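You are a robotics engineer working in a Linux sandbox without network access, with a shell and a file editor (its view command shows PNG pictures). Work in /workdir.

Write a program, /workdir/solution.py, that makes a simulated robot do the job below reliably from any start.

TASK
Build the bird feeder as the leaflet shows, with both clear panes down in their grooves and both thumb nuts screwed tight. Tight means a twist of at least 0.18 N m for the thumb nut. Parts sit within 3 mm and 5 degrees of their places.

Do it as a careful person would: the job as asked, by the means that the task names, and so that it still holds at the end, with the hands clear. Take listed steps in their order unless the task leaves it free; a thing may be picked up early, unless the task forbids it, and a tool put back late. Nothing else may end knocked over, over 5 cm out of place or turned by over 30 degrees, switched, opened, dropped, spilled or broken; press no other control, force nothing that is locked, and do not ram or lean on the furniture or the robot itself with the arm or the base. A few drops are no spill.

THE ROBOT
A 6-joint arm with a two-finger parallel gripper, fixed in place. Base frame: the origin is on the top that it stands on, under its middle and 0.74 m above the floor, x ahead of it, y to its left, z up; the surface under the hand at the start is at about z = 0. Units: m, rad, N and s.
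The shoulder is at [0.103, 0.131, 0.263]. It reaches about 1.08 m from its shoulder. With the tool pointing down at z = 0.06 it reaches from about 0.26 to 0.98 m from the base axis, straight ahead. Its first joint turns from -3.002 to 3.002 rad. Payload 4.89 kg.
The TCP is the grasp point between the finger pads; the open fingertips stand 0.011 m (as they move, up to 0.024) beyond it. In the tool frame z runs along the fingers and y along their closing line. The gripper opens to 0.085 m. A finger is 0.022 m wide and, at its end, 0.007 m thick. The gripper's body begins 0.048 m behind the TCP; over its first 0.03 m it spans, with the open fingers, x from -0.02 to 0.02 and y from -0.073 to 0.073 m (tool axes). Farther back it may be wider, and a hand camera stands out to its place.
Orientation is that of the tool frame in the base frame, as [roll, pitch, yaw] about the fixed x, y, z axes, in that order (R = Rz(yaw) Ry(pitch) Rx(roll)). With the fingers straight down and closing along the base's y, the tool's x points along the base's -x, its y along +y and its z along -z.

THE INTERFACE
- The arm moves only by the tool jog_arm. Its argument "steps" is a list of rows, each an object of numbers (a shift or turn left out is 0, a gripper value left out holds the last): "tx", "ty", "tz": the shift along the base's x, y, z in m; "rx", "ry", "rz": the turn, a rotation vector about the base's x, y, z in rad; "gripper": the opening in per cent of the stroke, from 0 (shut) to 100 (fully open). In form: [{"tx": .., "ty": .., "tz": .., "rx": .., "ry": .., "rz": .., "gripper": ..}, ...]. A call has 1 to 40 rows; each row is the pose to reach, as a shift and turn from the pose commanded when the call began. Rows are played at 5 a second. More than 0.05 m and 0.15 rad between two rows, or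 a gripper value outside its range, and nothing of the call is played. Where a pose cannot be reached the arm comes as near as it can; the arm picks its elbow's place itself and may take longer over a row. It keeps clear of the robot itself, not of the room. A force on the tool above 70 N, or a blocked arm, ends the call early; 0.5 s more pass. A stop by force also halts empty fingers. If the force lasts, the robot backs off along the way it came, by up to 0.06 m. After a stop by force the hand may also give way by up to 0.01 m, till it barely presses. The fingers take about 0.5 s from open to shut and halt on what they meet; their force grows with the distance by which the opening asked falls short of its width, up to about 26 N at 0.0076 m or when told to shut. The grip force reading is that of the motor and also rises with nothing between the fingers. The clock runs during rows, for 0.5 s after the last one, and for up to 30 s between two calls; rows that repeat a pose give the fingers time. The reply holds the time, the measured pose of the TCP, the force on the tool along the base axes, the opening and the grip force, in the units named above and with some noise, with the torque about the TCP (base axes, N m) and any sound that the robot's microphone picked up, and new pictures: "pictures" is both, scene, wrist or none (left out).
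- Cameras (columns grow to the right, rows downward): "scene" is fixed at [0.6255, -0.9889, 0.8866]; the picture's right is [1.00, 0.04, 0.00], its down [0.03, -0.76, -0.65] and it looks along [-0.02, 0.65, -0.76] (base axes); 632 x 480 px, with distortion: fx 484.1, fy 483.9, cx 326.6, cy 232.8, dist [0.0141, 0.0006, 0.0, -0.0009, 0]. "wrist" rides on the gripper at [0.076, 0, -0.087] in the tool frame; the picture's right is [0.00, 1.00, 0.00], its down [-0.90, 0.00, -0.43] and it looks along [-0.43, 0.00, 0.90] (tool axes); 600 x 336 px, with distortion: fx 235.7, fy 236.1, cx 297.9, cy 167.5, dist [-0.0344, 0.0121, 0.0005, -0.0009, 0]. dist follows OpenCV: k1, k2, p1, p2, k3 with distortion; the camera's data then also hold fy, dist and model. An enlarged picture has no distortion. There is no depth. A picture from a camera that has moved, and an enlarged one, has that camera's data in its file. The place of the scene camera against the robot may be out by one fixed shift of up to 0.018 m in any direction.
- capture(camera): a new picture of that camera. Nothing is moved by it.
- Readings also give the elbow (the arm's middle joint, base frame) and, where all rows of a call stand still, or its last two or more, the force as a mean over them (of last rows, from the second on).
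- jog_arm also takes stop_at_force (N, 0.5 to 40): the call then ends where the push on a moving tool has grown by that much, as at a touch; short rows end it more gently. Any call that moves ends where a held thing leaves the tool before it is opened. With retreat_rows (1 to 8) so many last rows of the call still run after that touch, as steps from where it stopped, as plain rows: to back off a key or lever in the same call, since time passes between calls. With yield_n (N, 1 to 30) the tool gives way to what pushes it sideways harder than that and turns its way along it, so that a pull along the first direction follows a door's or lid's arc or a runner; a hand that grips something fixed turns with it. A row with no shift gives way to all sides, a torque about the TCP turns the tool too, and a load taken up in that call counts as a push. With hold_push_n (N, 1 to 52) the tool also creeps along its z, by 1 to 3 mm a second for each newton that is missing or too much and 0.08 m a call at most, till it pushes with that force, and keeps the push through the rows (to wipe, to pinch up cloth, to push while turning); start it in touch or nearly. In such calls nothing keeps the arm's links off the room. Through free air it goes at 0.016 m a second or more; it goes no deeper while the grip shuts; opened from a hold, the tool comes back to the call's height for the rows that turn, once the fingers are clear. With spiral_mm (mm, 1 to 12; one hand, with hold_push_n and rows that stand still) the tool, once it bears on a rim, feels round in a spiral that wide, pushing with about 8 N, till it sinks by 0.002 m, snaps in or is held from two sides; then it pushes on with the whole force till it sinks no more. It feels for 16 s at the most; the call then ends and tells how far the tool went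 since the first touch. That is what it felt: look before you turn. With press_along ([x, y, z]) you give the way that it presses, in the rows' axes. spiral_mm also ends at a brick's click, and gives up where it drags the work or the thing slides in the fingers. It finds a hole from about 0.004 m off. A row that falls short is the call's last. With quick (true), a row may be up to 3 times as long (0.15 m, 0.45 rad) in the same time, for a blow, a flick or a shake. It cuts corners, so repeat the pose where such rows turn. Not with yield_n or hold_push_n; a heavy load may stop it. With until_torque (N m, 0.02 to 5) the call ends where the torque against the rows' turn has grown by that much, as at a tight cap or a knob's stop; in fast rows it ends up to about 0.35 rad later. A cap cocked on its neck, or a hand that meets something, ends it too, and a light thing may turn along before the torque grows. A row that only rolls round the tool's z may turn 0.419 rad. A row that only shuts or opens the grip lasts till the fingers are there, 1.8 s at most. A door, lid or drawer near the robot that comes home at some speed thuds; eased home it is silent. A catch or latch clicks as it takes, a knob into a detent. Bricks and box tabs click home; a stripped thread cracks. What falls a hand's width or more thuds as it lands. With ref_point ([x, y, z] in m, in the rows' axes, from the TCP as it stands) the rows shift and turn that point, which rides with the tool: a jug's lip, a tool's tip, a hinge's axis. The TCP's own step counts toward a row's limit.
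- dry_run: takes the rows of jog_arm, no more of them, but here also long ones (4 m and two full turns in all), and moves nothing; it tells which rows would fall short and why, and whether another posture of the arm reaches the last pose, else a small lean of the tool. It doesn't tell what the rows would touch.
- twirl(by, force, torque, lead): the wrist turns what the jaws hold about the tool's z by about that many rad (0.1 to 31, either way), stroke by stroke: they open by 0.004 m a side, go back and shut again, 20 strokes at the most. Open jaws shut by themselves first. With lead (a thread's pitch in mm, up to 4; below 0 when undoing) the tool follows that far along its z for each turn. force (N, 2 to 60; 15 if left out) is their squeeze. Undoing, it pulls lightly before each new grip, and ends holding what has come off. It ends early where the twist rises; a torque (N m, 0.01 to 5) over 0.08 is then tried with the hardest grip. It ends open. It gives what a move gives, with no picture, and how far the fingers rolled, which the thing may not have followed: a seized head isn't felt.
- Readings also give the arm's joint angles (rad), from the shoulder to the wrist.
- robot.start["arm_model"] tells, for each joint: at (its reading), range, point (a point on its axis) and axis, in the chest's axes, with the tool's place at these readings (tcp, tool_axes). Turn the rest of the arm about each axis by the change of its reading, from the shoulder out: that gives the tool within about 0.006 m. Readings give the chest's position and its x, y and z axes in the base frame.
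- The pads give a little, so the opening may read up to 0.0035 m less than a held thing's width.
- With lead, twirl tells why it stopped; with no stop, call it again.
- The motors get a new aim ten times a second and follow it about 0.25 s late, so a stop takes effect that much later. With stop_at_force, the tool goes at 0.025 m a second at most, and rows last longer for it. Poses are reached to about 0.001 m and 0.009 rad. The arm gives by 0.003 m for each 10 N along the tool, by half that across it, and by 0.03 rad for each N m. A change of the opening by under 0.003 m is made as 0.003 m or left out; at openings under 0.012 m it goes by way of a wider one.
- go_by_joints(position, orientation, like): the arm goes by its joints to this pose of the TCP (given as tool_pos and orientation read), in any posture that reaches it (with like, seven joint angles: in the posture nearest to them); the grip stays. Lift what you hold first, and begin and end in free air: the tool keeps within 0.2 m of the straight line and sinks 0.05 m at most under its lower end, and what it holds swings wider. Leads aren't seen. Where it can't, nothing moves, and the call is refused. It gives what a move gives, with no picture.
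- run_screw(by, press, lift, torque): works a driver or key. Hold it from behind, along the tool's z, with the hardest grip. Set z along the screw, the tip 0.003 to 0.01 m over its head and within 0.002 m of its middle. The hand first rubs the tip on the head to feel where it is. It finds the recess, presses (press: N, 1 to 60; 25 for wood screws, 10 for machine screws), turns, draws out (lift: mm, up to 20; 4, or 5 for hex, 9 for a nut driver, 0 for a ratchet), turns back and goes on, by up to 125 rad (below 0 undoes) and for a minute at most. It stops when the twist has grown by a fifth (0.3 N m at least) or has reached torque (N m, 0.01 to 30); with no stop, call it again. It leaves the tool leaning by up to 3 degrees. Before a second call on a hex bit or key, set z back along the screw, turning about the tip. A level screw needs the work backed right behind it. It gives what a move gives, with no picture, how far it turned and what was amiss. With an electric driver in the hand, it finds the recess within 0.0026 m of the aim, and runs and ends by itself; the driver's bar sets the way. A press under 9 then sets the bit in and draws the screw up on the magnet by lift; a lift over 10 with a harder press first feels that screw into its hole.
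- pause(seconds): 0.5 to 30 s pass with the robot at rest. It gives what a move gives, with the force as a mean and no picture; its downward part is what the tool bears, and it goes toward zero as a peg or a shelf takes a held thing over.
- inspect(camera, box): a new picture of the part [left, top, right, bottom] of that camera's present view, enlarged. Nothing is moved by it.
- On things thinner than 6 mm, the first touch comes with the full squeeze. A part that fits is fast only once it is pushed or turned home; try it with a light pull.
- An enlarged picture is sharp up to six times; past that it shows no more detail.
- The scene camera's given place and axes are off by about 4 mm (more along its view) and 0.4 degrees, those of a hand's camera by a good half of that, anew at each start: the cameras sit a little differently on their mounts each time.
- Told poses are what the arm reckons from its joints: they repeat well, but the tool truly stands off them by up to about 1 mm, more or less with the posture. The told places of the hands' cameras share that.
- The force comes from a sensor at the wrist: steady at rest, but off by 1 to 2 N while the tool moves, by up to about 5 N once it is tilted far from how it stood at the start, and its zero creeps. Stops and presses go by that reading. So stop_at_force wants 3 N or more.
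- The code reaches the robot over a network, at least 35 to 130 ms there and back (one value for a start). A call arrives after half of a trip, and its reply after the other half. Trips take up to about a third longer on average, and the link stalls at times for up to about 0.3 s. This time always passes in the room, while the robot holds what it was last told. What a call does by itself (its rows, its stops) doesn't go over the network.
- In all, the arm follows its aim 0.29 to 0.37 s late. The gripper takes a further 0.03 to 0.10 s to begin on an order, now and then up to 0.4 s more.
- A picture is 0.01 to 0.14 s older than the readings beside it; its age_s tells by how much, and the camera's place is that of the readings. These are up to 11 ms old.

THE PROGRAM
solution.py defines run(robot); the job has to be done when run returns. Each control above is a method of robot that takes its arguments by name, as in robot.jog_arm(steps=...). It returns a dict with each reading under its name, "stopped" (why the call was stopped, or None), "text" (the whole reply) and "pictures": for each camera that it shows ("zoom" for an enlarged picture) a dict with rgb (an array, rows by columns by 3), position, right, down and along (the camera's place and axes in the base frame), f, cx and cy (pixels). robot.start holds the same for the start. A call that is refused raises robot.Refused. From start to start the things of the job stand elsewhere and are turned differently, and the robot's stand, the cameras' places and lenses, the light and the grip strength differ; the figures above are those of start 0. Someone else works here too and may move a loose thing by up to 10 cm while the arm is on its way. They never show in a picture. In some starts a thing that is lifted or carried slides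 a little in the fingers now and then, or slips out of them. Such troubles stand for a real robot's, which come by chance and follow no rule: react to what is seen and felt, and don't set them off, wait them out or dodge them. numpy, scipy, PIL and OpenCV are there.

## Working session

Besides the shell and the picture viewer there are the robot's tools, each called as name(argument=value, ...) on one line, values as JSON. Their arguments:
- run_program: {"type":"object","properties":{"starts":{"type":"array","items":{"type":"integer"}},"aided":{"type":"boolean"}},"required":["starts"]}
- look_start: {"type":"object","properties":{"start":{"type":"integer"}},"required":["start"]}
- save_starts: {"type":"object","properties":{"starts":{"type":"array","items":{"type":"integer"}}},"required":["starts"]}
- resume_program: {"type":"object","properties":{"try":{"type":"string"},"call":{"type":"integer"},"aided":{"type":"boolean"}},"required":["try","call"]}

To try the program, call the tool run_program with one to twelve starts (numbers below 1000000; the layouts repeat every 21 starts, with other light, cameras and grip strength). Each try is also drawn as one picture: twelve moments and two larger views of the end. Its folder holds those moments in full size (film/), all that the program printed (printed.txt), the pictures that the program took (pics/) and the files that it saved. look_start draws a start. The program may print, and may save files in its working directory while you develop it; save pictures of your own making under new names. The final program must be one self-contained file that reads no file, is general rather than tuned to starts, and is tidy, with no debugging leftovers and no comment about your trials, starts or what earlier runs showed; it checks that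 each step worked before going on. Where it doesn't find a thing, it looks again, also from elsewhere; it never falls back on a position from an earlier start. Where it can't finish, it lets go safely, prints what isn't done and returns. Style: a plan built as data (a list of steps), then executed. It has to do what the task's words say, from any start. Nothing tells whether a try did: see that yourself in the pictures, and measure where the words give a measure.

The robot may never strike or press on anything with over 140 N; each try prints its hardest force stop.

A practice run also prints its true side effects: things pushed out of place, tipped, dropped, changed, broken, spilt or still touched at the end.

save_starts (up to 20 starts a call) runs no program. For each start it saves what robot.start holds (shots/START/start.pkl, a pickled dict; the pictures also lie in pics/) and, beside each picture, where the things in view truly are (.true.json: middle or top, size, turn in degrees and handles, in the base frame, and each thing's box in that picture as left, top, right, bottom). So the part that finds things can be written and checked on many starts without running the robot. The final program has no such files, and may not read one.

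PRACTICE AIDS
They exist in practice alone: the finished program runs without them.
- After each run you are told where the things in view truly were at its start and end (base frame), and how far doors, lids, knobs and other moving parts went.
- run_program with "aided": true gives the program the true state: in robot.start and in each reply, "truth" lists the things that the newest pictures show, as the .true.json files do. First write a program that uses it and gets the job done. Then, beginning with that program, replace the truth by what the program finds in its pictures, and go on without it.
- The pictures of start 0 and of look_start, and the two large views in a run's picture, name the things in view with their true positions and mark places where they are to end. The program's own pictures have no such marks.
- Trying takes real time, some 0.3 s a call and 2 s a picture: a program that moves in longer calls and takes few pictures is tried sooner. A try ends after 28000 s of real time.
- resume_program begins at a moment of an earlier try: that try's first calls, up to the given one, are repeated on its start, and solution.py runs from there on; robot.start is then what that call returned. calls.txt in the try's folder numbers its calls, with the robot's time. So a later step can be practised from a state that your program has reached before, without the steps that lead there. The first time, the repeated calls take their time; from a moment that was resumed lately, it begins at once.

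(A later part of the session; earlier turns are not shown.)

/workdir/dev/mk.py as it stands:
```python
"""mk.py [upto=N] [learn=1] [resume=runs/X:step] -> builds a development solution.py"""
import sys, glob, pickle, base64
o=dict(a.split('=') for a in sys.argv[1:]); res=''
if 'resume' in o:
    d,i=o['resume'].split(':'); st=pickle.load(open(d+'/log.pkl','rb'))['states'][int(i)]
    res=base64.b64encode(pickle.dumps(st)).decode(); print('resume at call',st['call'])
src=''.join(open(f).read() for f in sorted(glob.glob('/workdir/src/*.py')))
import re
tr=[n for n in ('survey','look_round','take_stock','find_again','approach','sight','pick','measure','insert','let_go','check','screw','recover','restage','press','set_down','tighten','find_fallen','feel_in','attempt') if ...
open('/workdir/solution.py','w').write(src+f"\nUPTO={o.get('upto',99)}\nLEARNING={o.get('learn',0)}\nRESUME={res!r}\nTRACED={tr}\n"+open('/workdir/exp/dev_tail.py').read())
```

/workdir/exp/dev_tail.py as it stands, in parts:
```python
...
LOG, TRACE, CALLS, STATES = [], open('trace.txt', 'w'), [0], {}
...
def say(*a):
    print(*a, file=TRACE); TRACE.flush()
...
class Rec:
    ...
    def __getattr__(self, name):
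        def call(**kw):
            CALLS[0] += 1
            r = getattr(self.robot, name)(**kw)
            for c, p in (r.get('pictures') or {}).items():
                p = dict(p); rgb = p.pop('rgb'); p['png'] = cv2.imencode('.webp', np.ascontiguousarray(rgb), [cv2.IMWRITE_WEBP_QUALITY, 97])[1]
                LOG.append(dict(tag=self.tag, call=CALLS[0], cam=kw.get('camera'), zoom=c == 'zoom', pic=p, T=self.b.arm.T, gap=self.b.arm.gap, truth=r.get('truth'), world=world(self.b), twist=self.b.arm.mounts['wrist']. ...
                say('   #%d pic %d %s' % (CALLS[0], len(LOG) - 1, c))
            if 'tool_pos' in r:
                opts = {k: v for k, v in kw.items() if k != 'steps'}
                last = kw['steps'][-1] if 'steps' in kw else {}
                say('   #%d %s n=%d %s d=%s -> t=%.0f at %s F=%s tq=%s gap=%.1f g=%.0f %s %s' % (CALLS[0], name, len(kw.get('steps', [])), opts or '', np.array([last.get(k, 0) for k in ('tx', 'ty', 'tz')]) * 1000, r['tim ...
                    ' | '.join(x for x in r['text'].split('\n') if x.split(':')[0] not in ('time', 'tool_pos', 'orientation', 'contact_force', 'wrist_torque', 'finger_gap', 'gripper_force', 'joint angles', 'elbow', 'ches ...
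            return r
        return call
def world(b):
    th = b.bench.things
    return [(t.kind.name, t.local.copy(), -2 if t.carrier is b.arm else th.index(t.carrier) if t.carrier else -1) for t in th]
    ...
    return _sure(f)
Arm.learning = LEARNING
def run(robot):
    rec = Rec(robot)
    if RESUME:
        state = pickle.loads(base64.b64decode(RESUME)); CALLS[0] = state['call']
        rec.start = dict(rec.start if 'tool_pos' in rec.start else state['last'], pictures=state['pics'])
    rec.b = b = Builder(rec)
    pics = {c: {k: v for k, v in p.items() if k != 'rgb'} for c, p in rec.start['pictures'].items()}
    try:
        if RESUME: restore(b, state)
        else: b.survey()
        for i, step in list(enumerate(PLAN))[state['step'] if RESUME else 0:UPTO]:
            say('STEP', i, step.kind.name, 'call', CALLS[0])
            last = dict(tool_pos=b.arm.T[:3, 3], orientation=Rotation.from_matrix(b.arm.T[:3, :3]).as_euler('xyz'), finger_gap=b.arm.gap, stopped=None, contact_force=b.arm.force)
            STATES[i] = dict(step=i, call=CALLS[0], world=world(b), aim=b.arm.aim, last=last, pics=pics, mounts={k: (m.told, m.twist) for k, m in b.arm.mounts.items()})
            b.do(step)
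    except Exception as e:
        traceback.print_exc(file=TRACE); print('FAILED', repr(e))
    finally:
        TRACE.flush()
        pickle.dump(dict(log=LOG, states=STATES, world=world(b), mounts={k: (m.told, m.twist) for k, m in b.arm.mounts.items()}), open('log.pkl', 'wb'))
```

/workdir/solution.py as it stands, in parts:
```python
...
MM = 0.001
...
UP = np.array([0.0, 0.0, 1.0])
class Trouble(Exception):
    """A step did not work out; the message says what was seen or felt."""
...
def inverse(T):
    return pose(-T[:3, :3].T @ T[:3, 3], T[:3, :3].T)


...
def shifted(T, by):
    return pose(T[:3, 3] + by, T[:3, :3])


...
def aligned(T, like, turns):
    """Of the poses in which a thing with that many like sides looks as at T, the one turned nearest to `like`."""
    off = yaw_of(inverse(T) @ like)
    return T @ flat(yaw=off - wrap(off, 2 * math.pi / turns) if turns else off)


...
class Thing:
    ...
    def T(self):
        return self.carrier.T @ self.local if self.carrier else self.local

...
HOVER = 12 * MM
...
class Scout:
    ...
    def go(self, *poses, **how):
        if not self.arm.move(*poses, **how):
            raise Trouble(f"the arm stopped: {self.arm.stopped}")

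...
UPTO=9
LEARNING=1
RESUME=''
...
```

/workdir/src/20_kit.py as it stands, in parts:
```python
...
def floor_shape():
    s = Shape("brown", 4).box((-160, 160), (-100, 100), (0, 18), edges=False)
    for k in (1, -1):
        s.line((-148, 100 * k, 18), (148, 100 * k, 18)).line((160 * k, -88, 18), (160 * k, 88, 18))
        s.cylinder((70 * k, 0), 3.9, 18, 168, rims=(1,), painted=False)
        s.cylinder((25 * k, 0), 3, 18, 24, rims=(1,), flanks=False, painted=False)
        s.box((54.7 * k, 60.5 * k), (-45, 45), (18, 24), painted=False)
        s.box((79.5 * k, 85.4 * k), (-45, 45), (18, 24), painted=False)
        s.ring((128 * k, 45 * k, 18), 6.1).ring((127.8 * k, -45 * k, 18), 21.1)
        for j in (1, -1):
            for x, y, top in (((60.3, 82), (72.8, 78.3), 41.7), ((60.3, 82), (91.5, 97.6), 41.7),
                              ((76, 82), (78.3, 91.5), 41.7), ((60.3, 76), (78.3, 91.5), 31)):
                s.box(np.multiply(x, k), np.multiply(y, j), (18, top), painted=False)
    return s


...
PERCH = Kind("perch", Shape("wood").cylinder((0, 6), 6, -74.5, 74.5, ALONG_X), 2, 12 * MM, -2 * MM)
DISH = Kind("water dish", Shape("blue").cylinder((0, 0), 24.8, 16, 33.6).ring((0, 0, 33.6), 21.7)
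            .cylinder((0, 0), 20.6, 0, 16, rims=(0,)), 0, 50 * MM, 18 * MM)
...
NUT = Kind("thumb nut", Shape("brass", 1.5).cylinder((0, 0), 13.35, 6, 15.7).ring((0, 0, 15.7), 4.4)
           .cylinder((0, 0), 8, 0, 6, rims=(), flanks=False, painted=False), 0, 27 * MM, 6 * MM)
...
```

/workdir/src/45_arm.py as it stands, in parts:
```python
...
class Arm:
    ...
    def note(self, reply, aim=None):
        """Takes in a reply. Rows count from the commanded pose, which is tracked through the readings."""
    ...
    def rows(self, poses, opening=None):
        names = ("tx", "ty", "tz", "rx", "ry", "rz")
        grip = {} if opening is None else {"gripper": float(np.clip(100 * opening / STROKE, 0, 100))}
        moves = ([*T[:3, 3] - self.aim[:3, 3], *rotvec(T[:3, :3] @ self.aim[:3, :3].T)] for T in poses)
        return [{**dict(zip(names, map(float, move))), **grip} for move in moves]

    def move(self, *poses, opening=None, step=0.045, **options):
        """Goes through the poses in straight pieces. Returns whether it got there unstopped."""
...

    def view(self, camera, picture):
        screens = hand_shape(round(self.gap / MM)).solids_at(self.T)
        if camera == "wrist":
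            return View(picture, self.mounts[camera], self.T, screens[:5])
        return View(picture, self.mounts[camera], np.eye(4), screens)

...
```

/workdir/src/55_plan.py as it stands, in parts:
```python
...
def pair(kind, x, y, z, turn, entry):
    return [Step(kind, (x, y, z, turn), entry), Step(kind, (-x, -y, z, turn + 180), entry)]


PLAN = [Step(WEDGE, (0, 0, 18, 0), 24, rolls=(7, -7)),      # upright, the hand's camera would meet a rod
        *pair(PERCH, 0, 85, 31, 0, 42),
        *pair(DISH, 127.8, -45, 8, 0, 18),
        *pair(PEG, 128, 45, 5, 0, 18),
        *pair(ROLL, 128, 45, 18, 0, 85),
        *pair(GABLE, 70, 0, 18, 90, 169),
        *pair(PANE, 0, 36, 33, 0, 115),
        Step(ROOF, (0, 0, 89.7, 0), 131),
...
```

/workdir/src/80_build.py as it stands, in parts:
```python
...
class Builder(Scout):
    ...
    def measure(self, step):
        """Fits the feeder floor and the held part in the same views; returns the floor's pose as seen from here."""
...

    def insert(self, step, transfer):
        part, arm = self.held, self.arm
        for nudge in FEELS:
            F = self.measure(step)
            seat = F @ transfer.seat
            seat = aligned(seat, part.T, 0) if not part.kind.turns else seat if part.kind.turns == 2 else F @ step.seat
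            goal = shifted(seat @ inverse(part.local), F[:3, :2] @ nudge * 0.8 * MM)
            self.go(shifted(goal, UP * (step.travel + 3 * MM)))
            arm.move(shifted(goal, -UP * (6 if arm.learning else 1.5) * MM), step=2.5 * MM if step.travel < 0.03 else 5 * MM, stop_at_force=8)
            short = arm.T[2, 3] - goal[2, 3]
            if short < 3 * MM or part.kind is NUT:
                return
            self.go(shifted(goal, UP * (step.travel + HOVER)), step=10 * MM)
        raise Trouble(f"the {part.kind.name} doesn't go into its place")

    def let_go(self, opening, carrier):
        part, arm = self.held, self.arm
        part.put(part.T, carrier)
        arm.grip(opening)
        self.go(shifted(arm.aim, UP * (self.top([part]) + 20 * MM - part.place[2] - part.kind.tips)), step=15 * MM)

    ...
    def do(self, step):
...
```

```bash
cd /workdir; cat > dev/tr.sh <<'E'
#!/bin/bash
# tr.sh run [from-step-regex]  compact trace
sed -n "/${2:-.}/,\$p" runs/$1/trace.txt | sed -E 's/ \| joints allow.*//; s/joints allow.*//; s/np.float64//g; s/mean force: [^|]*//; s/: the force on the tool changed.*//; s/jog_arm //; s/ +/ /g' | grep -v ' pic ' | cut -c1-${3:-200}
E
chmod +x dev/tr.sh; dev/tr.sh 011_start0 'STEP 5' | grep -v '> ' ; grep -m1 'stopped in row' runs/011_start0/trace.txt
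```

```text
STEP 5 suet peg call 99
 sure? 0.97+0.82 at [ 653.1 -495.8 -0. ]
 fit[sight] m=0.95 n=152 moved [ 0.2 0. -0. ] [0.01, 0.01, 0.0]
 < approach cost 0.0 inhand [ 0. 0. 82.6] [0.0, 180.0, 0.0] open 28
 fit[measure] floor m=0.89 n=387 moved [-0.8 0.1 0.1] [0.01, 0.01, -0.05]
 fit[measure] m=1.00 n=108 moved [-0.3 0. 0.2] [-0.18, -0.28, 0.0]
 fit[measure] floor m=0.90 n=382 moved [-0.1 -0.2 0.1] [0.01, 0.0, -0.0]
 fit[measure] m=1.00 n=104 moved [-0.2 -0.1 0.2] [0.11, -0.18, 0.0]
 fit[measure] floor m=0.88 n=380 moved [-0.1 0. 0.1] [0.01, 0.0, -0.02]
 fit[measure] m=0.97 n=100 moved [-1.3 -0. -0.5] [0.05, 1.04, 0.0]
 fit[measure] floor m=0.88 n=383 moved [-0. 0.1 0. ] [0.01, 0.02, 0.07]
 fit[measure] m=0.95 n=104 moved [-0.1 -0. 0.1] [0.03, -0.06, -0.0]
 fit[measure] floor m=0.93 n=394 moved [ 0.1 0.1 -0. ] [-0.0, 0.01, -0.09]
 fit[measure] m=0.93 n=100 moved [-0.1 0.1 0.1] [-0.0, -0.18, -0.0]
 fit[measure] floor m=0.91 n=376 moved [-0.2 -0.2 0.1] [0.01, 0.0, 0.07]
 fit[measure] m=0.91 n=100 moved [-0.1 -0. 0.1] [0.04, -0.41, 0.0]
 fit[check] floor m=0.95 n=366 moved [0.5 0.1 0.1] [0.02, 0.01, 0.02]
 fit[check] m=0.98 n=168 moved [0.4 0.2 0.3] [0.05, 0.65, 0.0]
 < check (0.9821428571428571, (0.000540970543254693), (0.011364973557852931)) [127.9 44.6 5.3] [0.79, 0.26, -135.07]
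STEP 6 suet peg call 140
 sure? 0.98+0.94 at [ 654.2 -496.1 -0. ]
 fit[sight] m=0.99 n=152 moved [ 0.1 -0.1 -0. ] [-0.14, 0.02, -0.0]
 < approach cost 0.0 inhand [ 0. 0. 82.6] [0.0, 180.0, 0.0] open 28
 fit[measure] floor m=0.86 n=382 moved [0.2 0.4 0.2] [-0.01, -0.01, 0.13]
 fit[measure] m=1.00 n=108 moved [-0.6 0. 0.6] [-0.11, -0.17, 0.0]
 fit[check] floor m=0.90 n=361 moved [0.1 0.2 0.1] [-0.01, -0.01, 0.07]
 fit[check] m=0.99 n=168 moved [ 0.1 -0.1 -0.1] [-0.08, 0.01, -0.0]
 < check (0.9880952380952381, (0.00017718890599530726), (0.0014758347211176618)) [-127.8 -45. 4.9] [-0.08, -0.03, 44.57]
STEP 7 suet roll call 156
 sure? 0.96+0.91 at [ 663.4 -607.3 -0. ]
 fit[sight] m=0.94 n=460 moved [-0. 0.1 0.1] [-0.04, -0.02, 0.0]
 < approach cost 0.0 inhand [ 0. 0. 41.] [0.0, 180.0, 0.0] open 62
 fit[measure] floor m=0.91 n=499 moved [-0.1 -0.5 0.2] [-0.02, 0.01, -0.09]
 fit[measure] m=0.97 n=342 moved [-0.6 -0. 0.2] [0.32, -0.71, 0.0]
 fit[check] floor m=0.93 n=424 moved [ 0.3 -0. 0.1] [-0.05, -0.03, -0.1]
 fit[check] m=0.94 n=440 moved [-0.4 0.4 -0. ] [0.07, -0.74, 0.0]
 < check (0.9431818181818182, (0.0005805704855321744), (0.012984557024784564)) [127.6 45.4 18. ] [0.08, -0.74, 0.15]
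STEP 8 suet roll call 172
 sure? 0.97+0.86 at [ 598.7 -653.7 0. ]
 fit[sight] m=0.94 n=460 moved [-0.2 -0.1 0.3] [0.0, -0.06, -0.0]
 < approach cost 0.0 inhand [ 0. 0. 41.] [0.0, 180.0, 0.0] open 62
 fit[measure] floor m=0.85 n=565 moved [-0.6 0.1 0.3] [-0.03, 0.01, 0.02]
 fit[measure] m=0.95 n=324 moved [-0.1 -0. 0.2] [0.16, -0.85, 0.0]
 fit[check] floor m=0.82 n=546 moved [0.1 0.3 0.5] [-0.04, -0.02, 0.05]
 fit[check] m=0.95 n=442 moved [-0.5 0.3 -0.3] [0.07, -0.9, -0.0]
 < check (0.9524886877828054, (0.0006350178025501164), (0.015819316209476065)) [-128.4 -45.4 17.7] [0.65, -0.73, 74.73]
   #31 jog_arm n=8 {'stop_at_force': 8} d=[ -0.  -0. -15.] -> t=80 at [ 541.9 -251.6   47.4] F=[0.3 0.3 0.4] tq=[-0.04, 0.06, 0.01] gap=40.0 g=26 stopped in row 7: the force on the tool changed by as much as was asked; the commanded pose now lies on the row's line, as far along as the tool got joints allow a turn about the tool's z of: [2.793, -3.142] | stopped in row 7: the force on the tool changed by as much as was asked; the commanded pose now lies on the row's line, as far along as the tool got
```

View /workdir/runs/011_start0/film.png

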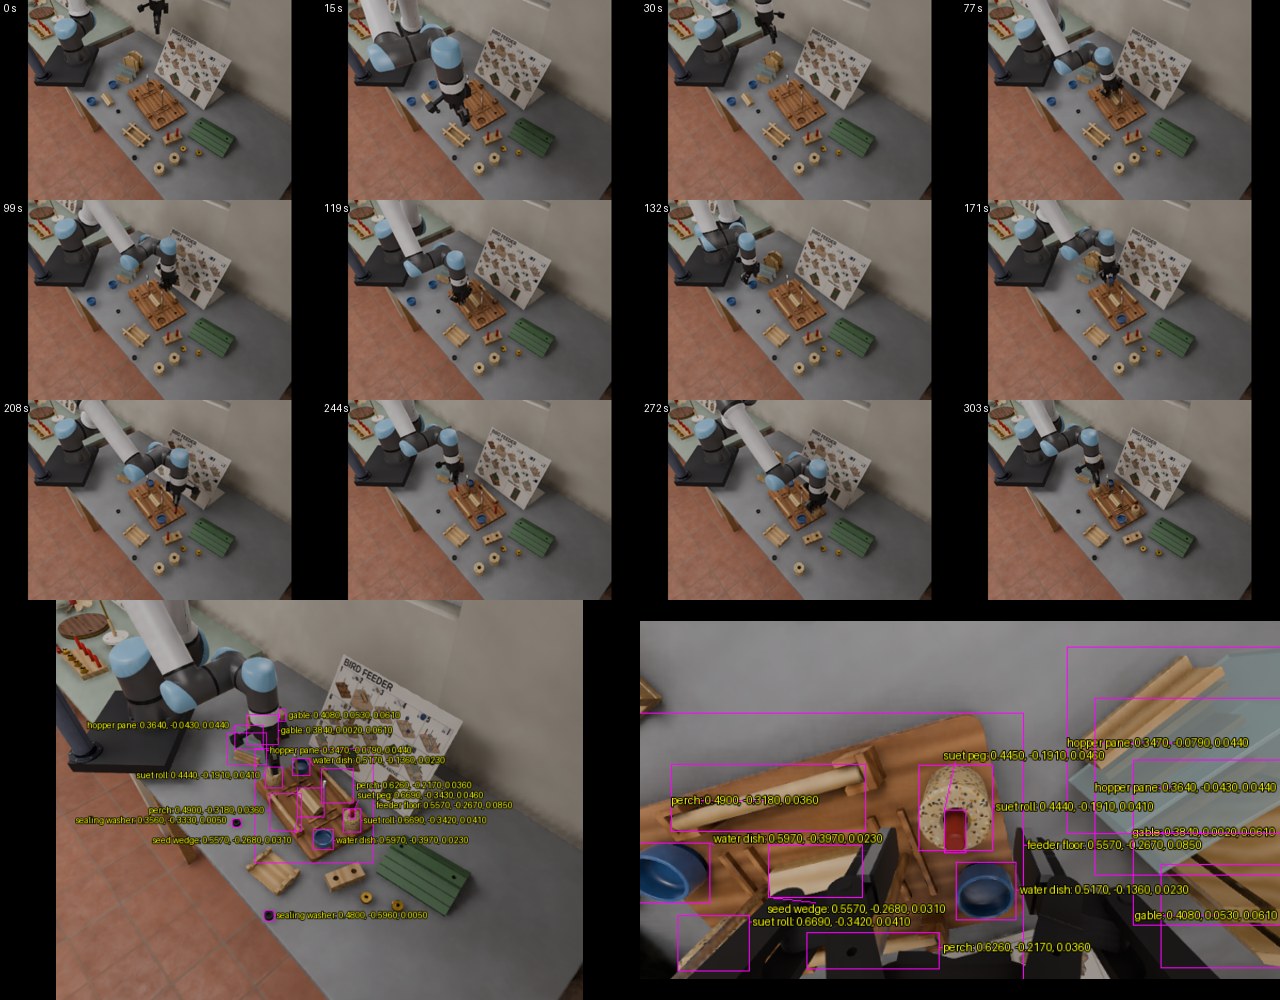

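```bash
cd /workdir; sed -i "s/| grep -v ' pic ' |/| grep -v ' pic ' | grep -v '^ > ' |/" dev/tr.sh; dev/tr.sh 011_start0 'STEP 5' | grep '#' | cut -c1-170
```

```text
 #100 n=28 d=[ 158.2 -348. 42.7] -> t=186 at [ 675.8 -485.6 123.8] F=[ 0.3 0.4 -0.1] tq=[-0.06, 0.04, 0.01] gap=28.2 g=0 
 #103 n=2 d=[-0.6 0.3 -0. ] -> t=188 at [ 674.6 -485.7 123.8] F=[0.5 0.2 0.1] tq=[-0.05, 0.07, -0.01] gap=28.2 g=0 
 #104 n=9 {'stop_at_force': 6} d=[ 0. 0. -36.2] -> t=190 at [ 674.9 -485.8 87.3] F=[0.1 0.2 0.4] tq=[-0.03, 0.01, 0.0] gap=28.2 g=0 
 #105 n=2 d=[0. 0. 0.] -> t=191 at [ 674.9 -485.9 87.5] F=[-0.4 0.4 0.4] tq=[-0.06, -0.05, 0.0] gap=11.5 g=26 
 #106 n=5 d=[ 0. 0. 50.] -> t=193 at [ 674.7 -485.4 137.7] F=[-0.4 0.3 -0.8] tq=[-0.04, -0.05, -0.02] gap=11.5 g=26 
 #107 n=9 d=[ -5.5 141.2 -25. ] -> t=196 at [ 669.3 -344.8 112.4] F=[-0.1 -0.1 0. ] tq=[0.01, -0.01, 0.01] gap=11.5 g=26 
 #110 n=2 d=[-0.3 0.7 -8.7] -> t=197 at [ 669.2 -343.7 103.9] F=[-0.1 0.1 -0.1] tq=[-0.03, -0.02, 0.0] gap=11.5 g=25 
 #111 n=10 {'stop_at_force': 8} d=[ -0. -0. -22.] -> t=198 at [ 669. -344.1 98.5] F=[-0.3 -0.2 0.7] tq=[-0.03, -0.02, 0.0] gap=11.5 g=26 stopped in row 5
 #112 n=3 d=[ 0.1 0.4 14.3] -> t=200 at [ 669. -343.9 112.8] F=[ 0.1 0.2 -1.1] tq=[-0.04, 0.02, -0.03] gap=11.5 g=26 
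 #115 n=2 d=[-0. 0.1 -8.8] -> t=201 at [ 669. -343.7 104.1] F=[-0.2 0.3 0.1] tq=[-0.05, -0.02, 0.0] gap=11.5 g=26 
 #116 n=10 {'stop_at_force': 8} d=[ 0. -0. -22.] -> t=203 at [ 668.9 -344. 98.5] F=[ 0.2 -0.2 0.2] tq=[0.03, 0.05, 0.0] gap=11.5 g=26 stopped in row 5
 #117 n=3 d=[ 0.1 0.2 14.5] -> t=204 at [ 669. -343. 112.7] F=[-0.1 -0.1 -0.9] tq=[-0.01, -0.02, -0.01] gap=11.5 g=26 
 #120 n=2 d=[ 2. -1.2 -9.3] -> t=205 at [ 671.5 -344.4 103.5] F=[-0.5 0.2 -0.1] tq=[-0.05, -0.07, 0.01] gap=11.5 g=26 
 #121 n=10 {'stop_at_force': 8} d=[ -0.1 -0.1 -22. ] -> t=207 at [ 671.2 -344.7 98.4] F=[ 0. -0.1 0.3] tq=[0.0, 0.03, 0.0] gap=11.5 g=26 stopped in row 5
 #122 n=3 d=[-0.1 0.1 14.2] -> t=208 at [ 670.8 -344.3 112.3] F=[ 0.2 0.2 -0.8] tq=[-0.04, 0.04, -0.01] gap=11.5 g=26 
 #125 n=2 d=[-0.6 1.3 -8.9] -> t=209 at [ 670. -342.6 103.6] F=[ 0.1 0.2 -0.2] tq=[-0.05, 0.02, -0.01] gap=11.5 g=26 
 #126 n=10 {'stop_at_force': 8} d=[ 0.1 -0.2 -22. ] -> t=211 at [ 670.8 -343.6 98.5] F=[-0.1 -0.4 0.3] tq=[-0.02, -0.02, 0.0] gap=11.5 g=26 stopped in row 5
 #127 n=3 d=[-0.5 0.4 14. ] -> t=212 at [ 669.7 -343.2 112.1] F=[ 0.3 -0.1 -0.2] tq=[0.01, 0.05, -0.01] gap=11.5 g=26 
 #130 n=2 d=[ 1.6 -0.2 -8.7] -> t=213 at [ 671.6 -342.7 103.7] F=[0. 0.5 0. ] tq=[-0.07, 0.01, -0.02] gap=11.5 g=26 
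 #131 n=10 {'stop_at_force': 8} d=[ -0. -0.2 -22. ] -> t=215 at [ 671.7 -343. 99.3] F=[-0.1 -0.1 -0.2] tq=[0.0, 0.03, 0.01] gap=11.5 g=26 stopped in row 5
 #132 n=3 d=[-0.1 -0.4 13.3] -> t=216 at [ 671.6 -343.3 112.6] F=[ 0.3 -0.2 -1. ] tq=[0.0, 0.06, -0.03] gap=11.5 g=26 
 #135 n=2 d=[-1.6 -0.8 -8.7] -> t=218 at [ 669.6 -344.5 103.9] F=[ 0. -0.2 0.1] tq=[0.01, 0.01, -0.01] gap=11.5 g=25 
 #136 n=10 {'stop_at_force': 8} d=[ 0.1 0.1 -22. ] -> t=220 at [ 669.9 -344. 88.4] F=[0.2 0.2 0.5] tq=[-0.01, 0.02, 0.0] gap=11.5 g=25 stopped in row 10
 #137 n=2 d=[0. 0. 0.] -> t=221 at [ 669.9 -344. 88.3] F=[ 0.2 0. -0.2] tq=[0.0, 0.03, 0.0] gap=27.5 g=0 
 #138 n=4 d=[ 0. 0. 41.2] -> t=223 at [ 670. -344.2 130. ] F=[ 0.1 -0.2 -0.7] tq=[0.04, 0.02, -0.02] gap=27.5 g=0 
 #141 n=30 d=[ -38.6 -161.9 -6. ] -> t=232 at [ 631.6 -506.1 123.3] F=[0. 0.2 0.2] tq=[-0.05, 0.01, 0.01] gap=27.5 g=0 
 #144 n=2 d=[ 1. -0.1 0.2] -> t=233 at [ 632.7 -506. 123.2] F=[-0.2 0.2 0.2] tq=[-0.05, -0.02, -0.01] gap=27.5 g=0 
 #145 n=9 {'stop_at_force': 6} d=[ 0. 0. -36.2] -> t=236 at [ 632.7 -506.1 86.9] F=[0. 0.2 0.3] tq=[-0.03, 0.02, -0.01] gap=27.5 g=0 
 #146 n=2 d=[0. 0. 0.] -> t=237 at [ 632.6 -506.3 87.1] F=[0.1 0.3 0.2] tq=[-0.06, 0.03, 0.0] gap=11.5 g=25 
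 #147 n=5 d=[ 0. 0. 50.] -> t=238 at [ 632.4 -506.1 137.6] F=[ 0.2 -0.1 -1. ] tq=[0.0, 0.02, -0.03] gap=11.5 g=26 
 #148 n=18 d=[-187.7 315.2 -24.9] -> t=243 at [ 444.5 -190.4 112.9] F=[-0.3 0.1 -0.1] tq=[-0.01, -0.04, 0.0] gap=11.5 g=26 
 #151 n=2 d=[ 0. -0.3 -8.8] -> t=244 at [ 445. -191.6 103.8] F=[-0.3 0. -0.1] tq=[0.0, -0.04, 0.01] gap=11.5 g=26 
 #152 n=10 {'stop_at_force': 8} d=[ -0. 0.1 -22. ] -> t=247 at [ 445.3 -191.1 87.7] F=[0. 0.3 0.5] tq=[-0.01, 0.01, 0.0] gap=11.5 g=26 stopped in row 9
 #153 n=2 d=[0. 0. 0.] -> t=248 at [ 445.3 -191.1 87.6] F=[0. 0.1 0.5] tq=[-0.01, 0.02, 0.0] gap=27.5 g=0 
 #154 n=4 d=[ 0. 0. 41.2] -> t=249 at [ 445.1 -191. 129.1] F=[-0.2 -0.3 -1.1] tq=[0.03, -0.04, -0.02] gap=27.5 g=0 
 #157 n=21 d=[ 218.1 -416.3 -48.6] -> t=257 at [ 662.8 -607. 79.9] F=[ 0. -0.1 0.4] tq=[0.01, 0.0, -0.01] gap=62.4 g=0 
 #160 n=2 d=[0.2 0.1 0.3] -> t=258 at [ 662.8 -607.1 80.2] F=[ 0.1 -0.2 0.3] tq=[0.03, 0.01, 0.0] gap=62.4 g=0 
 #161 n=9 {'stop_at_force': 6} d=[ 0. 0. -39.4] -> t=260 at [ 662.7 -607.1 41.7] F=[-0.2 0.1 0.1] tq=[-0.04, -0.03, 0.0] gap=62.4 g=0 
 #162 n=2 d=[0. 0. 0.] -> t=262 at [ 662.6 -607.1 41.8] F=[-0.1 0.2 0.2] tq=[-0.04, 0.02, -0.01] gap=46.1 g=26 
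 #163 n=4 d=[ 0. 0. 30.] -> t=263 at [ 662.8 -607.1 71.2] F=[ 0. -0.2 -1.4] tq=[0.02, 0.0, -0.02] gap=46.1 g=26 
 #164 n=14 d=[ 6.8 263.8 66.8] -> t=267 at [ 669.9 -343. 138. ] F=[ 0. -0.5 -0.9] tq=[0.06, 0.0, -0.01] gap=46.1 g=26 
 #167 n=2 d=[-1.2 0.1 -7.9] -> t=268 at [ 668.5 -342.9 129.9] F=[ 0.1 -0.2 -0.1] tq=[0.02, 0.03, 0.0] gap=46.1 g=26 
 #168 n=17 {'stop_at_force': 8} d=[ 0. -0. -76.] -> t=272 at [ 668.9 -343.3 59.9] F=[-0.3 0.3 1.4] tq=[-0.01, -0.02, -0.01] gap=46.1 g=26 stopped in row 17
 #169 n=2 d=[0. 0. 0.] -> t=273 at [ 668.9 -343.3 59.8] F=[-0.2 -0.1 0.3] tq=[0.0, -0.02, 0.0] gap=61.4 g=0 
 #170 n=4 d=[ 0. 0. 44.5] -> t=275 at [ 668.9 -343.4 104. ] F=[ 0.1 -0.1 -0.8] tq=[0.0, 0.01, -0.02] gap=61.4 g=0 
 #173 n=18 d=[ -70.8 -311.1 -23.8] -> t=281 at [ 598.1 -654.2 80.9] F=[-0.2 -0.3 -0.3] tq=[0.02, -0.02, 0.01] gap=61.4 g=0 
 #176 n=2 d=[0.3 0.6 0.2] -> t=283 at [ 598.1 -654.1 80.9] F=[-0.2 -0.2 -0.1] tq=[0.02, -0.02, 0.01] gap=61.4 g=0 
 #177 n=9 {'stop_at_force': 6} d=[ 0. 0. -39.4] -> t=285 at [ 597.9 -653.7 41.2] F=[0. 0.1 0.2] tq=[-0.02, 0.0, -0.01] gap=61.4 g=0 
 #178 n=2 d=[0. 0. 0.] -> t=287 at [ 597.9 -653.7 41.4] F=[-0.1 0.1 0.4] tq=[-0.01, 0.03, 0.01] gap=45.1 g=26 
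 #179 n=4 d=[ 0. 0. 30.] -> t=288 at [ 598.2 -654.1 71.4] F=[ 0.5 0.1 -1.1] tq=[-0.02, 0.07, -0.02] gap=45.1 g=26 
 #180 n=28 d=[-153.2 462.5 66.7] -> t=295 at [ 444.6 -190.9 137.8] F=[-0.1 -0.1 -0.5] tq=[0.02, 0.0, -0.01] gap=45.1 g=26 
 #183 n=2 d=[-0.5 0.2 -8.4] -> t=297 at [ 443.9 -191.1 129.4] F=[-0.2 0.1 -0.6] tq=[-0.01, -0.03, 0.0] gap=45.1 g=25 
 #184 n=17 {'stop_at_force': 8} d=[ 0.1 0. -76. ] -> t=301 at [ 444.3 -191.1 58.8] F=[-0.1 -0.1 0.5] tq=[0.02, 0.0, 0.0] gap=45.1 g=25 stopped in row 17
 #185 n=2 d=[0. 0. 0.] -> t=302 at [ 444.3 -191.1 58.8] F=[-0.3 0.1 0.3] tq=[-0.01, -0.03, -0.01] gap=62.4 g=0 
 #186 n=4 d=[ 0. 0. 44.5] -> t=303 at [ 443.9 -190.6 103.6] F=[ 0. 0.4 -0.6] tq=[-0.07, 0.0, -0.02] gap=62.4 g=0 
```

```bash
cd /workdir; python3 - <<'E'
import re
p='src/55_plan.py'; s=open(p).read()
s=s.replace("pair(PERCH, 0, 85, 31, 0, 42)","pair(PERCH, 0, 85, 30, 0, 42)").replace("pair(DISH, 127.8, -45, 8, 0, 18)","pair(DISH, 128, -45, 6.2, 0, 18)")
open(p,'w').write(s)
p='src/20_kit.py'; s=open(p).read()
s=s.replace("((60.3, 76), (78.3, 91.5), 31)","((60.3, 76), (78.3, 91.5), 30)").replace("127.8 * k","128 * k")
open(p,'w').write(s)
p='src/45_arm.py'; s=open(p).read()
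s=s.replace('''    def view(self, camera''','''    def feel(self, push, spiral):
        """Presses downward and feels round in a spiral until what is held sinks in."""
        self.note(self.robot.jog_arm(steps=self.rows([self.aim] * 2), hold_push_n=push, spiral_mm=spiral / MM,
                                     press_along=[0.0, 0.0, -1.0]))

    def view(self, camera''')
open(p,'w').write(s)
p='src/80_build.py'; s=open(p).read()
a=s.index("    def insert("); b=s.index("    def let_go(")
s=s[:a]+'''    def insert(self, step, transfer):
        part, arm = self.held, self.arm
        for _ in range(3):
            F = self.measure(step)
            seat = F @ transfer.seat
            seat = aligned(seat, part.T, 0) if not part.kind.turns else seat if part.kind.turns == 2 else F @ step.seat
            goal = seat @ inverse(part.local)
            self.go(shifted(goal, UP * (step.travel + 3 * MM) + arm.bias))
            for _ in range(3):
                arm.move(shifted(arm.aim, UP * (goal[2, 3] - arm.aim[2, 3] - (6 if arm.learning else 1.5) * MM)), step=2.5 * MM if step.travel < 0.03 else 5 * MM, stop_at_force=8)
                if arm.T[2, 3] - goal[2, 3] < 2 * MM or part.kind is NUT:
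                    return
                arm.feel(12, 3 * MM)
                if arm.T[2, 3] - goal[2, 3] < 2 * MM:
                    return
            self.go(shifted(arm.aim, UP * (goal[2, 3] - arm.aim[2, 3] + step.travel + HOVER)), step=10 * MM)
        raise Trouble(f"the {part.kind.name} doesn't go into its place")

'''+s[b:]
open(p,'w').write(s)
p='exp/dev_tail.py'; s=open(p).read()
a=s.index("                say('   #%d %s n=%d"); b=s.index("            return r\n        return call")
s=s[:a]+'''                text = [x for x in r['text'].split('\\n') if x.split(':')[0] not in ('time', 'tool_pos', 'orientation', 'contact_force', 'wrist_torque', 'finger_gap', 'gripper_force', 'joint angles', 'elbow', 'chest position', 'chest axes', 'mean force') and not x.startswith('joints allow')]
                text = ' | '.join(text).replace(": the force on the tool changed by as much as was asked; the commanded pose now lies on the row's line, as far along as the tool got", ' (touch)')
                say('   #%d %s n=%d %s d=%s t=%.0f at %s F=%s tq=%s gap=%.1f g=%.0f %s%s' % (CALLS[0], name, len(kw.get('steps', [])), ','.join('%s=%s' % (k[:6], v) for k, v in opts.items() if k != 'press_along'), np.array([last.get(k, 0) for k in ('tx', 'ty', 'tz')]) * 1000, r['time'], np.array(r['tool_pos']) * 1000, np.array(r['contact_force']), np.round(r['wrist_torque'], 2).tolist(), r['finger_gap'] * 1000, r['gripper_force'], 'STOP ' if r['stopped'] else '', text[:500]))
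'''+s[b:]
s=s.replace("Arm.learning = LEARNING","Arm.learning = LEARNING\nArm.bias = np.array(BIAS) * MM")
a=s.index("        for i, step in list(enumerate"); b=s.index("    except Exception as e")
s=s[:a]+'''        def keep(i):
            last = dict(tool_pos=b.arm.T[:3, 3], orientation=Rotation.from_matrix(b.arm.T[:3, :3]).as_euler('xyz'), finger_gap=b.arm.gap, stopped=None, contact_force=b.arm.force)
            STATES[i] = dict(step=i, call=CALLS[0], world=world(b), aim=b.arm.aim, last=last, pics=pics, mounts={k: (m.told, m.twist) for k, m in b.arm.mounts.items()})
        for i, step in list(enumerate(PLAN))[state['step'] if RESUME else 0:UPTO]:
            say('STEP', i, step.kind.name, 'call', CALLS[0]); keep(i)
            b.do(step)
            keep(i + 1)
        if 'experiment' in globals(): experiment(b, keep)
'''+s[b:]
open(p,'w').write(s)
p='dev/mk.py'; s=open(p).read()
s=s.replace("TRACED={tr}\\n\"+open('/workdir/exp/dev_tail.py').read())","TRACED={tr}\\nBIAS=[{o.get('bias','0,0,0')}]\\n\"+open('/workdir/exp/dev_tail.py').read()+(open(o['exp']).read() if 'exp' in o else ''))")
open(p,'w').write(s)
E
python3 dev/mk.py learn=1 resume=runs/011_start0:8 upto=13; python3 -c "import ast;ast.parse(open('solution.py').read())"; tail -3 runs/011_start0/calls.txt; head -3 runs/011_start0/calls.txt; sed -n '171,174p' runs/011_start0/calls.txt
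```

```text
resume at call 172
186 303.2 s jog_arm
187 303.3 s capture
188 303.4 s inspect
1 1.0 s jog_arm
2 1.1 s capture
3 7.3 s jog_arm
171 274.7 s capture
172 274.8 s inspect
173 281.3 s jog_arm
174 281.4 s capture
```

resume_program(try="011_start0", call=172, aided=true)

```text
start 0: the program ran to its end; ended at 406 s after 80 calls; force stops 0; side effects: none; picture: runs/012_start0/film.png
truly, at the start (base frame, m): feeder floor middle [0.557, -0.267, 0.085], turned -54.0 degrees; gable middle [0.384, 0.002, 0.061], turned -115.0 degrees; hopper pane middle [0.347, -0.079, 0.044], turned -25.0 degrees; perch middle [0.462, -0.499, 0.02], turned -38.0 degrees; suet peg middle [0.632, -0.506, 0.045], turned -65.0 degrees; suet roll middle [0.598, -0.653, 0.023], turned 9.0 degrees; water dish middle [0.291, -0.147, 0.017], turned -50.0 degrees; sealing washer middle [0.356, -0.333, 0.005], turned 8.0 degrees; gable middle [0.408, 0.053, 0.061], turned -115.0 degrees; hopper pane middle [0.364, -0.043, 0.044], turned -25.0 degrees; perch middle [0.49, -0.465, 0.02], turned -38.0 degrees; suet peg middle [0.676, -0.485, 0.045], turned -65.0 degrees; suet roll middle [0.664, -0.606, 0.023], turned 123.0 degrees; water dish middle [0.198, -0.281, 0.017], turned 56.0 degrees; sealing washer middle [0.48, -0.596, 0.005], turned -84.0 degrees; seed wedge middle [0.281, -0.256, 0.013], turned -50.0 degrees
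truly, at the end (base frame, m): feeder floor middle [0.557, -0.267, 0.085], turned -54.0 degrees; gable middle [0.598, -0.323, 0.073], turned 127.0 degrees; hopper pane middle [0.586, -0.246, 0.068], turned -54.0 degrees; perch middle [0.49, -0.318, 0.036], turned -54.0 degrees; suet peg middle [0.445, -0.191, 0.046], turned -54.0 degrees; suet roll middle [0.444, -0.191, 0.041], turned 30.0 degrees; water dish middle [0.597, -0.397, 0.023], turned -43.0 degrees; sealing washer middle [0.356, -0.333, 0.005], turned 8.0 degrees; gable middle [0.515, -0.211, 0.073], turned -54.0 degrees; hopper pane middle [0.528, -0.289, 0.068], turned -54.0 degrees; perch middle [0.626, -0.217, 0.036], turned -53.0 degrees; suet peg middle [0.669, -0.343, 0.046], turned -53.0 degrees; suet roll middle [0.669, -0.342, 0.041], turned 129.0 degrees; water dish middle [0.517, -0.136, 0.023], turned 106.0 degrees; sealing washer middle [0.48, -0.596, 0.005], turned -84.0 degrees; seed wedge middle [0.557, -0.268, 0.031], turned -53.0 degrees
```

```bash
cd /workdir; dev/tr.sh 012_start0 'STEP 9' 330 | sed -E 's/ F=\[[^]]*\] tq=\[[^]]*\]( gap=[0-9.]+ g=0 )/\1/'
```

```text
STEP 9 gable call 188
 #189 n=15 d=[-60.4 192.6 52.2] t=306 at [384.1 1.1 155.8] gap=34.6 g=0 
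 sure? 0.90+0.98 at [378.1 -12.5 0. ]
 fit[sight] m=0.98 n=392 moved [-0.2 0.1 0. ] [0.11, 0.13, -0.16]
 < approach cost 0.3 inhand [ 0. 0. 112.5] [0.0, 180.0, 0.0] open 34
 #192 n=2 d=[ 0.4 0.1 -0. ] t=308 at [384.1 1.1 155.9] gap=34.6 g=0 
 #193 n=9 stop_a=6 d=[ 0. 0. -37.] t=310 at [384.4 1.1 118.8] gap=34.6 g=0 
 #194 n=2 d=[0. 0. 0.] t=311 at [384.4 1.1 118.9] F=[-0.2 0.5 0.3] tq=[-0.08, 0.0, 0.01] gap=17.9 g=26 
 #195 n=5 d=[ 0. 0. 50.] t=313 at [384. 1.4 169. ] F=[ 0.2 0.3 -1.8] tq=[-0.05, 0.03, -0.02] gap=17.9 g=26 
 #196 n=24 d=[ 214.5 -324.8 124.8] t=319 at [ 598.7 -324.1 293.2] F=[ 0.3 0.3 -0.5] tq=[-0.06, 0.06, -0.02] gap=17.9 g=26 
 fit[measure] floor m=0.86 n=1160 moved [ 0.4 -0.5 0. ] [-0.0, -0.03, -0.03]
 fit[measure] m=0.98 n=324 moved [-0. -0. -0.4] [0.04, -0.05, 0.05]
 #199 n=2 d=[-0.5 -0.4 -8.9] t=320 at [ 598.4 -323.7 284.4] F=[ 0.2 -0.1 -1.2] tq=[0.0, 0.05, -0.01] gap=17.9 g=26 
 #200 n=33 stop_a=8 d=[ 0. 0. -160.] t=327 at [ 598.4 -324.1 131.1] F=[ 0.3 -0.7 0.7] tq=[0.03, 0.01, 0.0] gap=17.9 g=25 STOP stopped in row 33 (touch)
 #201 n=2 d=[0. 0. 0.] t=328 at [ 598.4 -324.1 131. ] gap=33.6 g=0 
 #202 n=4 d=[ 0. 0. 42.] t=330 at [ 598.4 -324.2 173.7] gap=33.6 g=0 
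 fit[check] floor m=0.84 n=1028 moved [-0.1 0.1 0.5] [0.0, -0.05, -0.06]
 fit[check] m=0.97 n=362 moved [-0.1 0.2 0.5] [-0.1, 0.06, -0.08]
 < check (0.9696132596685083, (0.0005386240626160239), (0.002398608008326169)) [69.8 -0.1 18.5] [-0.12, -0.03, 89.92]
STEP 10 gable call 204
 #205 n=23 d=[-190.3 377.1 -17.9] t=335 at [408.2 52.8 155.2] gap=33.6 g=0 
 sure? 0.84+0.92 at [378.1 -12.7 0. ]
 fit[sight] m=0.97 n=392 moved [-0. -0.1 0. ] [0.09, 0.07, -0.0]
 < approach cost 0.3 inhand [ 0. 0. 112.5] [0.0, 180.0, 0.0] open 34
 #208 n=2 d=[-0. 0.1 0.2] t=337 at [408.2 52.8 155.3] gap=33.6 g=0 
 #209 n=9 stop_a=6 d=[ 0. 0. -37.] t=339 at [408.2 52.9 118.1] gap=33.6 g=0 
 #210 n=2 d=[0. 0. 0.] t=340 at [408.2 52.9 118.2] F=[0. 0.1 0.2] tq=[0.0, 0.01, -0.01] gap=17.9 g=26 
 #211 n=5 d=[ 0. 0. 50.] t=342 at [407.7 53. 168.6] F=[ 0.4 0. -1.5] tq=[0.0, 0.06, -0.01] gap=17.9 g=26 
 #212 n=17 d=[ 107.7 -264.3 125.1] t=346 at [ 515.8 -210.8 293.6] F=[ 0.1 -0.3 -0.6] tq=[0.02, 0.02, 0.01] gap=17.9 g=26 
 fit[measure] floor m=0.83 n=946 moved [-0.3 -0.1 -0.1] [-0.05, -0.02, 0.07]
 fit[measure] m=0.99 n=324 moved [-0. 0.4 -0.3] [0.11, 0.03, 0.06]
 #215 n=2 d=[-0.1 0.1 -9.8] t=348 at [ 516. -210.9 283.6] F=[ 0.2 0.2 -0.8] tq=[-0.03, 0.05, 0.0] gap=17.9 g=26 
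 #216 n=33 stop_a=8 d=[ 0. 0. -160.] t=355 at [ 515.6 -211.6 129.9] F=[ 0.7 -0.3 0.8] tq=[0.01, 0.07, 0.0] gap=17.9 g=26 STOP stopped in row 33 (touch)
 #217 n=2 d=[0. 0. 0.] t=356 at [ 515.6 -211.6 129.9] gap=33.6 g=0 
 #218 n=4 d=[ 0. 0. 42.1] t=357 at [ 516. -211.7 172.4] gap=33.6 g=0 
 fit[check] floor m=0.88 n=852 moved [-0.1 0.3 0.3] [-0.01, -0.04, 0.0]
 fit[check] m=0.99 n=364 moved [ 0.5 -0. 0.6] [-0.03, 0.04, -0.04]
 < check (0.9862637362637363, (0.0007483968288258767), (0.0011779111017092508)) [-70. -0.5 18.6] [0.0, 0.06, -90.04]
STEP 11 pane call 220
 #221 n=15 d=[-168.2 130.5 -49.2] t=362 at [347.3 -80.6 122.8] gap=18.2 g=0 
 sure? 0.64+0.95 at [379.1 -9.8 0. ]
 fit[sight] m=0.84 n=384 moved [-0.2 0.1 -0. ] [-0.05, -0.0, 0.01]
 < approach cost 1.1 inhand [-13.5 0. 80.9] [0.0, 170.0, 0.0] open 19
 #224 n=2 d=[1. 2.5 0.1] t=363 at [348.4 -78.6 122.9] gap=18.2 g=0 
 #225 n=9 stop_a=6 d=[ 0. 0. -35.] t=365 at [348.6 -78.6 88.4] gap=18.2 g=0 
 #226 n=2 d=[0. 0. 0.] t=366 at [348.5 -78.8 88.4] F=[-0.1 -0.9 0.3] tq=[-0.07, 0.02, -0.01] gap=2.9 g=20 
 #227 n=5 d=[ 0. 0. 50.] t=368 at [349.1 -78.5 137.8] F=[ 0.4 -0.1 -1. ] tq=[0.02, 0.09, -0.02] gap=2.9 g=22 
 #228 n=18 d=[ 237.8 -168. 70.9] t=373 at [ 586.6 -246. 208.7] F=[ 0.1 0. -0.3] tq=[-0.01, 0.01, 0.01] gap=2.9 g=21 
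 fit[measure] floor m=0.90 n=942 moved [ 0.3 -0.4 0.1] [-0.03, -0.02, -0.03]
 fit[measure] m=0.67 n=182 moved [ 0.1 0.2 -0.2] [-0.25, 0.22, -0.16]
 #231 n=2 d=[-0.1 -0.6 -8.7] t=374 at [ 586.4 -246.9 200.2] F=[ 0. 0.3 -0.5] tq=[-0.04, 0.02, 0.0] gap=2.9 g=21 
 #232 n=20 stop_a=8 d=[ 0. 0. -91.] t=379 at [ 586.8 -246.9 112.7] F=[-0.3 0.2 1.5] tq=[0.01, 0.02, 0.02] gap=2.9 g=21 STOP stopped in row 20 (touch)
 #233 n=2 d=[0. 0. 0.] t=380 at [ 586.8 -246.8 112.6] gap=18.9 g=0 
 #234 n=4 d=[ 0. 0. 40.1] t=381 at [ 586.8 -246.7 152.8] gap=18.9 g=0 
 fit[check] floor m=0.93 n=615 moved [-0.2 0.3 0.1] [-0.06, 0.04, -0.07]
 fit[check] m=1.00 n=246 moved [ 0. -0.1 1. ] [0.06, 0.28, -0.0]
 < check (1.0, (0.0010312011774176264), (0.005040486978438466)) [ 0. 35.9 34. ] [0.06, 0.28, -0.0]
STEP 12 pane call 236
 #237 n=16 d=[-222.3 205.2 -31.4] t=385 at [364.5 -41.3 121.5] gap=18.9 g=0 
 sure? 0.97+0.93 at [378.7 -10.9 0. ]
 fit[sight] m=0.98 n=424 moved [-0.1 0.3 0. ] [0.26, 0.02, -0.18]
 < approach cost 0.5 inhand [ 0. 0. 80.4] [0.0, 180.0, 0.0] open 19
 #240 n=2 d=[-0.3 -1.2 0. ] t=387 at [364.5 -42.6 121.4] gap=18.9 g=0 
 #241 n=9 stop_a=6 d=[ 0. 0. -35.] t=389 at [364. -42.7 86.1] gap=18.9 g=0 
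 #242 n=2 d=[0. 0. 0.] t=390 at [364. -42.7 86.2] F=[0.3 0. 0.1] tq=[0.0, 0.05, 0.01] gap=2.9 g=21 
 #243 n=5 d=[ 0. 0. 50.] t=392 at [364.1 -42.6 136.1] F=[ 0.4 -0.3 -1.3] tq=[0.04, 0.07, -0.02] gap=2.9 g=21 
 #244 n=22 d=[ 163.9 -246. 71.1] t=397 at [ 528.1 -289. 207. ] F=[ 0.3 -0.6 -0.1] tq=[0.08, 0.07, -0.01] gap=2.9 g=21 
 fit[measure] floor m=0.90 n=902 moved [ 0.3 0.1 -0. ] [-0.01, -0.01, 0.05]
 fit[measure] m=1.00 n=240 moved [ 0.4 -0. -0.2] [-0.42, -0.09, -0.3]
 #247 n=2 d=[ 0.4 -0.4 -9.4] t=399 at [ 528. -289.1 197.7] F=[ 0.1 -0.1 -0.3] tq=[0.0, 0.02, 0.01] gap=2.9 g=21 
 #248 n=20 stop_a=8 d=[ 0. 0. -91.] t=403 at [ 528.5 -289.6 110.3] F=[-0.1 -0.1 1.2] tq=[0.03, -0.01, 0.02] gap=2.9 g=20 STOP stopped in row 20 (touch)
 #249 n=2 d=[0. 0. 0.] t=404 at [ 528.5 -289.6 110.2] gap=18.9 g=0 
 #250 n=4 d=[ 0. 0. 40.3] t=406 at [ 528.5 -289.7 150.5] gap=18.9 g=0 
 fit[check] floor m=0.93 n=560 moved [0.1 0. 0.1] [-0.0, -0.04, 0.09]
 fit[check] m=1.00 n=240 moved [ 0. -0.4 1. ] [-0.04, 0.03, -0.3]
 < check (1.0, (0.0010567915818909734), (0.005258904901650448)) [ 0. -36.4 34. ] [-0.04, 0.03, -0.3]
```

```bash
cd /workdir; sed -i 's/pair(PANE, 0, 36, 33, 0, 115)/pair(PANE, 0, 36, 30, 0, 115)/' src/55_plan.py; python3 dev/mk.py learn=1 resume=runs/012_start0:13 upto=17; tail -2 runs/012_start0/calls.txt
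```

```text
resume at call 252
251 406.0 s capture
252 406.1 s inspect
```

resume_program(try="012_start0", call=252, aided=true)

```text
start 0: the program ran to its end; ended at 683 s after 77 calls; force stops 0; side effects: none; picture: runs/013_start0/film.png
truly, at the start (base frame, m): feeder floor middle [0.557, -0.267, 0.085], turned -54.0 degrees; gable middle [0.384, 0.002, 0.061], turned -115.0 degrees; hopper pane middle [0.347, -0.079, 0.044], turned -25.0 degrees; perch middle [0.462, -0.499, 0.02], turned -38.0 degrees; suet peg middle [0.632, -0.506, 0.045], turned -65.0 degrees; suet roll middle [0.598, -0.653, 0.023], turned 9.0 degrees; water dish middle [0.291, -0.147, 0.017], turned -50.0 degrees; sealing washer middle [0.356, -0.333, 0.005], turned 8.0 degrees; gable middle [0.408, 0.053, 0.061], turned -115.0 degrees; hopper pane middle [0.364, -0.043, 0.044], turned -25.0 degrees; perch middle [0.49, -0.465, 0.02], turned -38.0 degrees; suet peg middle [0.676, -0.485, 0.045], turned -65.0 degrees; suet roll middle [0.664, -0.606, 0.023], turned 123.0 degrees; water dish middle [0.198, -0.281, 0.017], turned 56.0 degrees; sealing washer middle [0.48, -0.596, 0.005], turned -84.0 degrees; seed wedge middle [0.281, -0.256, 0.013], turned -50.0 degrees
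truly, at the end (base frame, m): feeder floor middle [0.557, -0.268, 0.085], turned -54.0 degrees; gable middle [0.599, -0.324, 0.073], turned 127.0 degrees; perch middle [0.49, -0.319, 0.036], turned -54.0 degrees; suet peg middle [0.445, -0.191, 0.046], turned -54.0 degrees; suet roll middle [0.445, -0.192, 0.041], turned 30.0 degrees; water dish middle [0.597, -0.397, 0.023], turned -43.0 degrees; sealing washer middle [0.599, -0.323, 0.152], turned 29.0 degrees; gable middle [0.516, -0.212, 0.073], turned -54.0 degrees; perch middle [0.627, -0.218, 0.036], turned -54.0 degrees; suet peg middle [0.669, -0.344, 0.046], turned -53.0 degrees; suet roll middle [0.669, -0.343, 0.041], turned 129.0 degrees; water dish middle [0.517, -0.137, 0.023], turned 106.0 degrees; sealing washer middle [0.516, -0.211, 0.153], turned -63.0 degrees; feeder roof middle [0.558, -0.268, 0.119], turned 126.0 degrees; thumb nut middle [0.777, -0.566, 0.008], turned 159.0 degrees; thumb nut middle [0.599, -0.324, 0.165], turned -93.0 degrees
```

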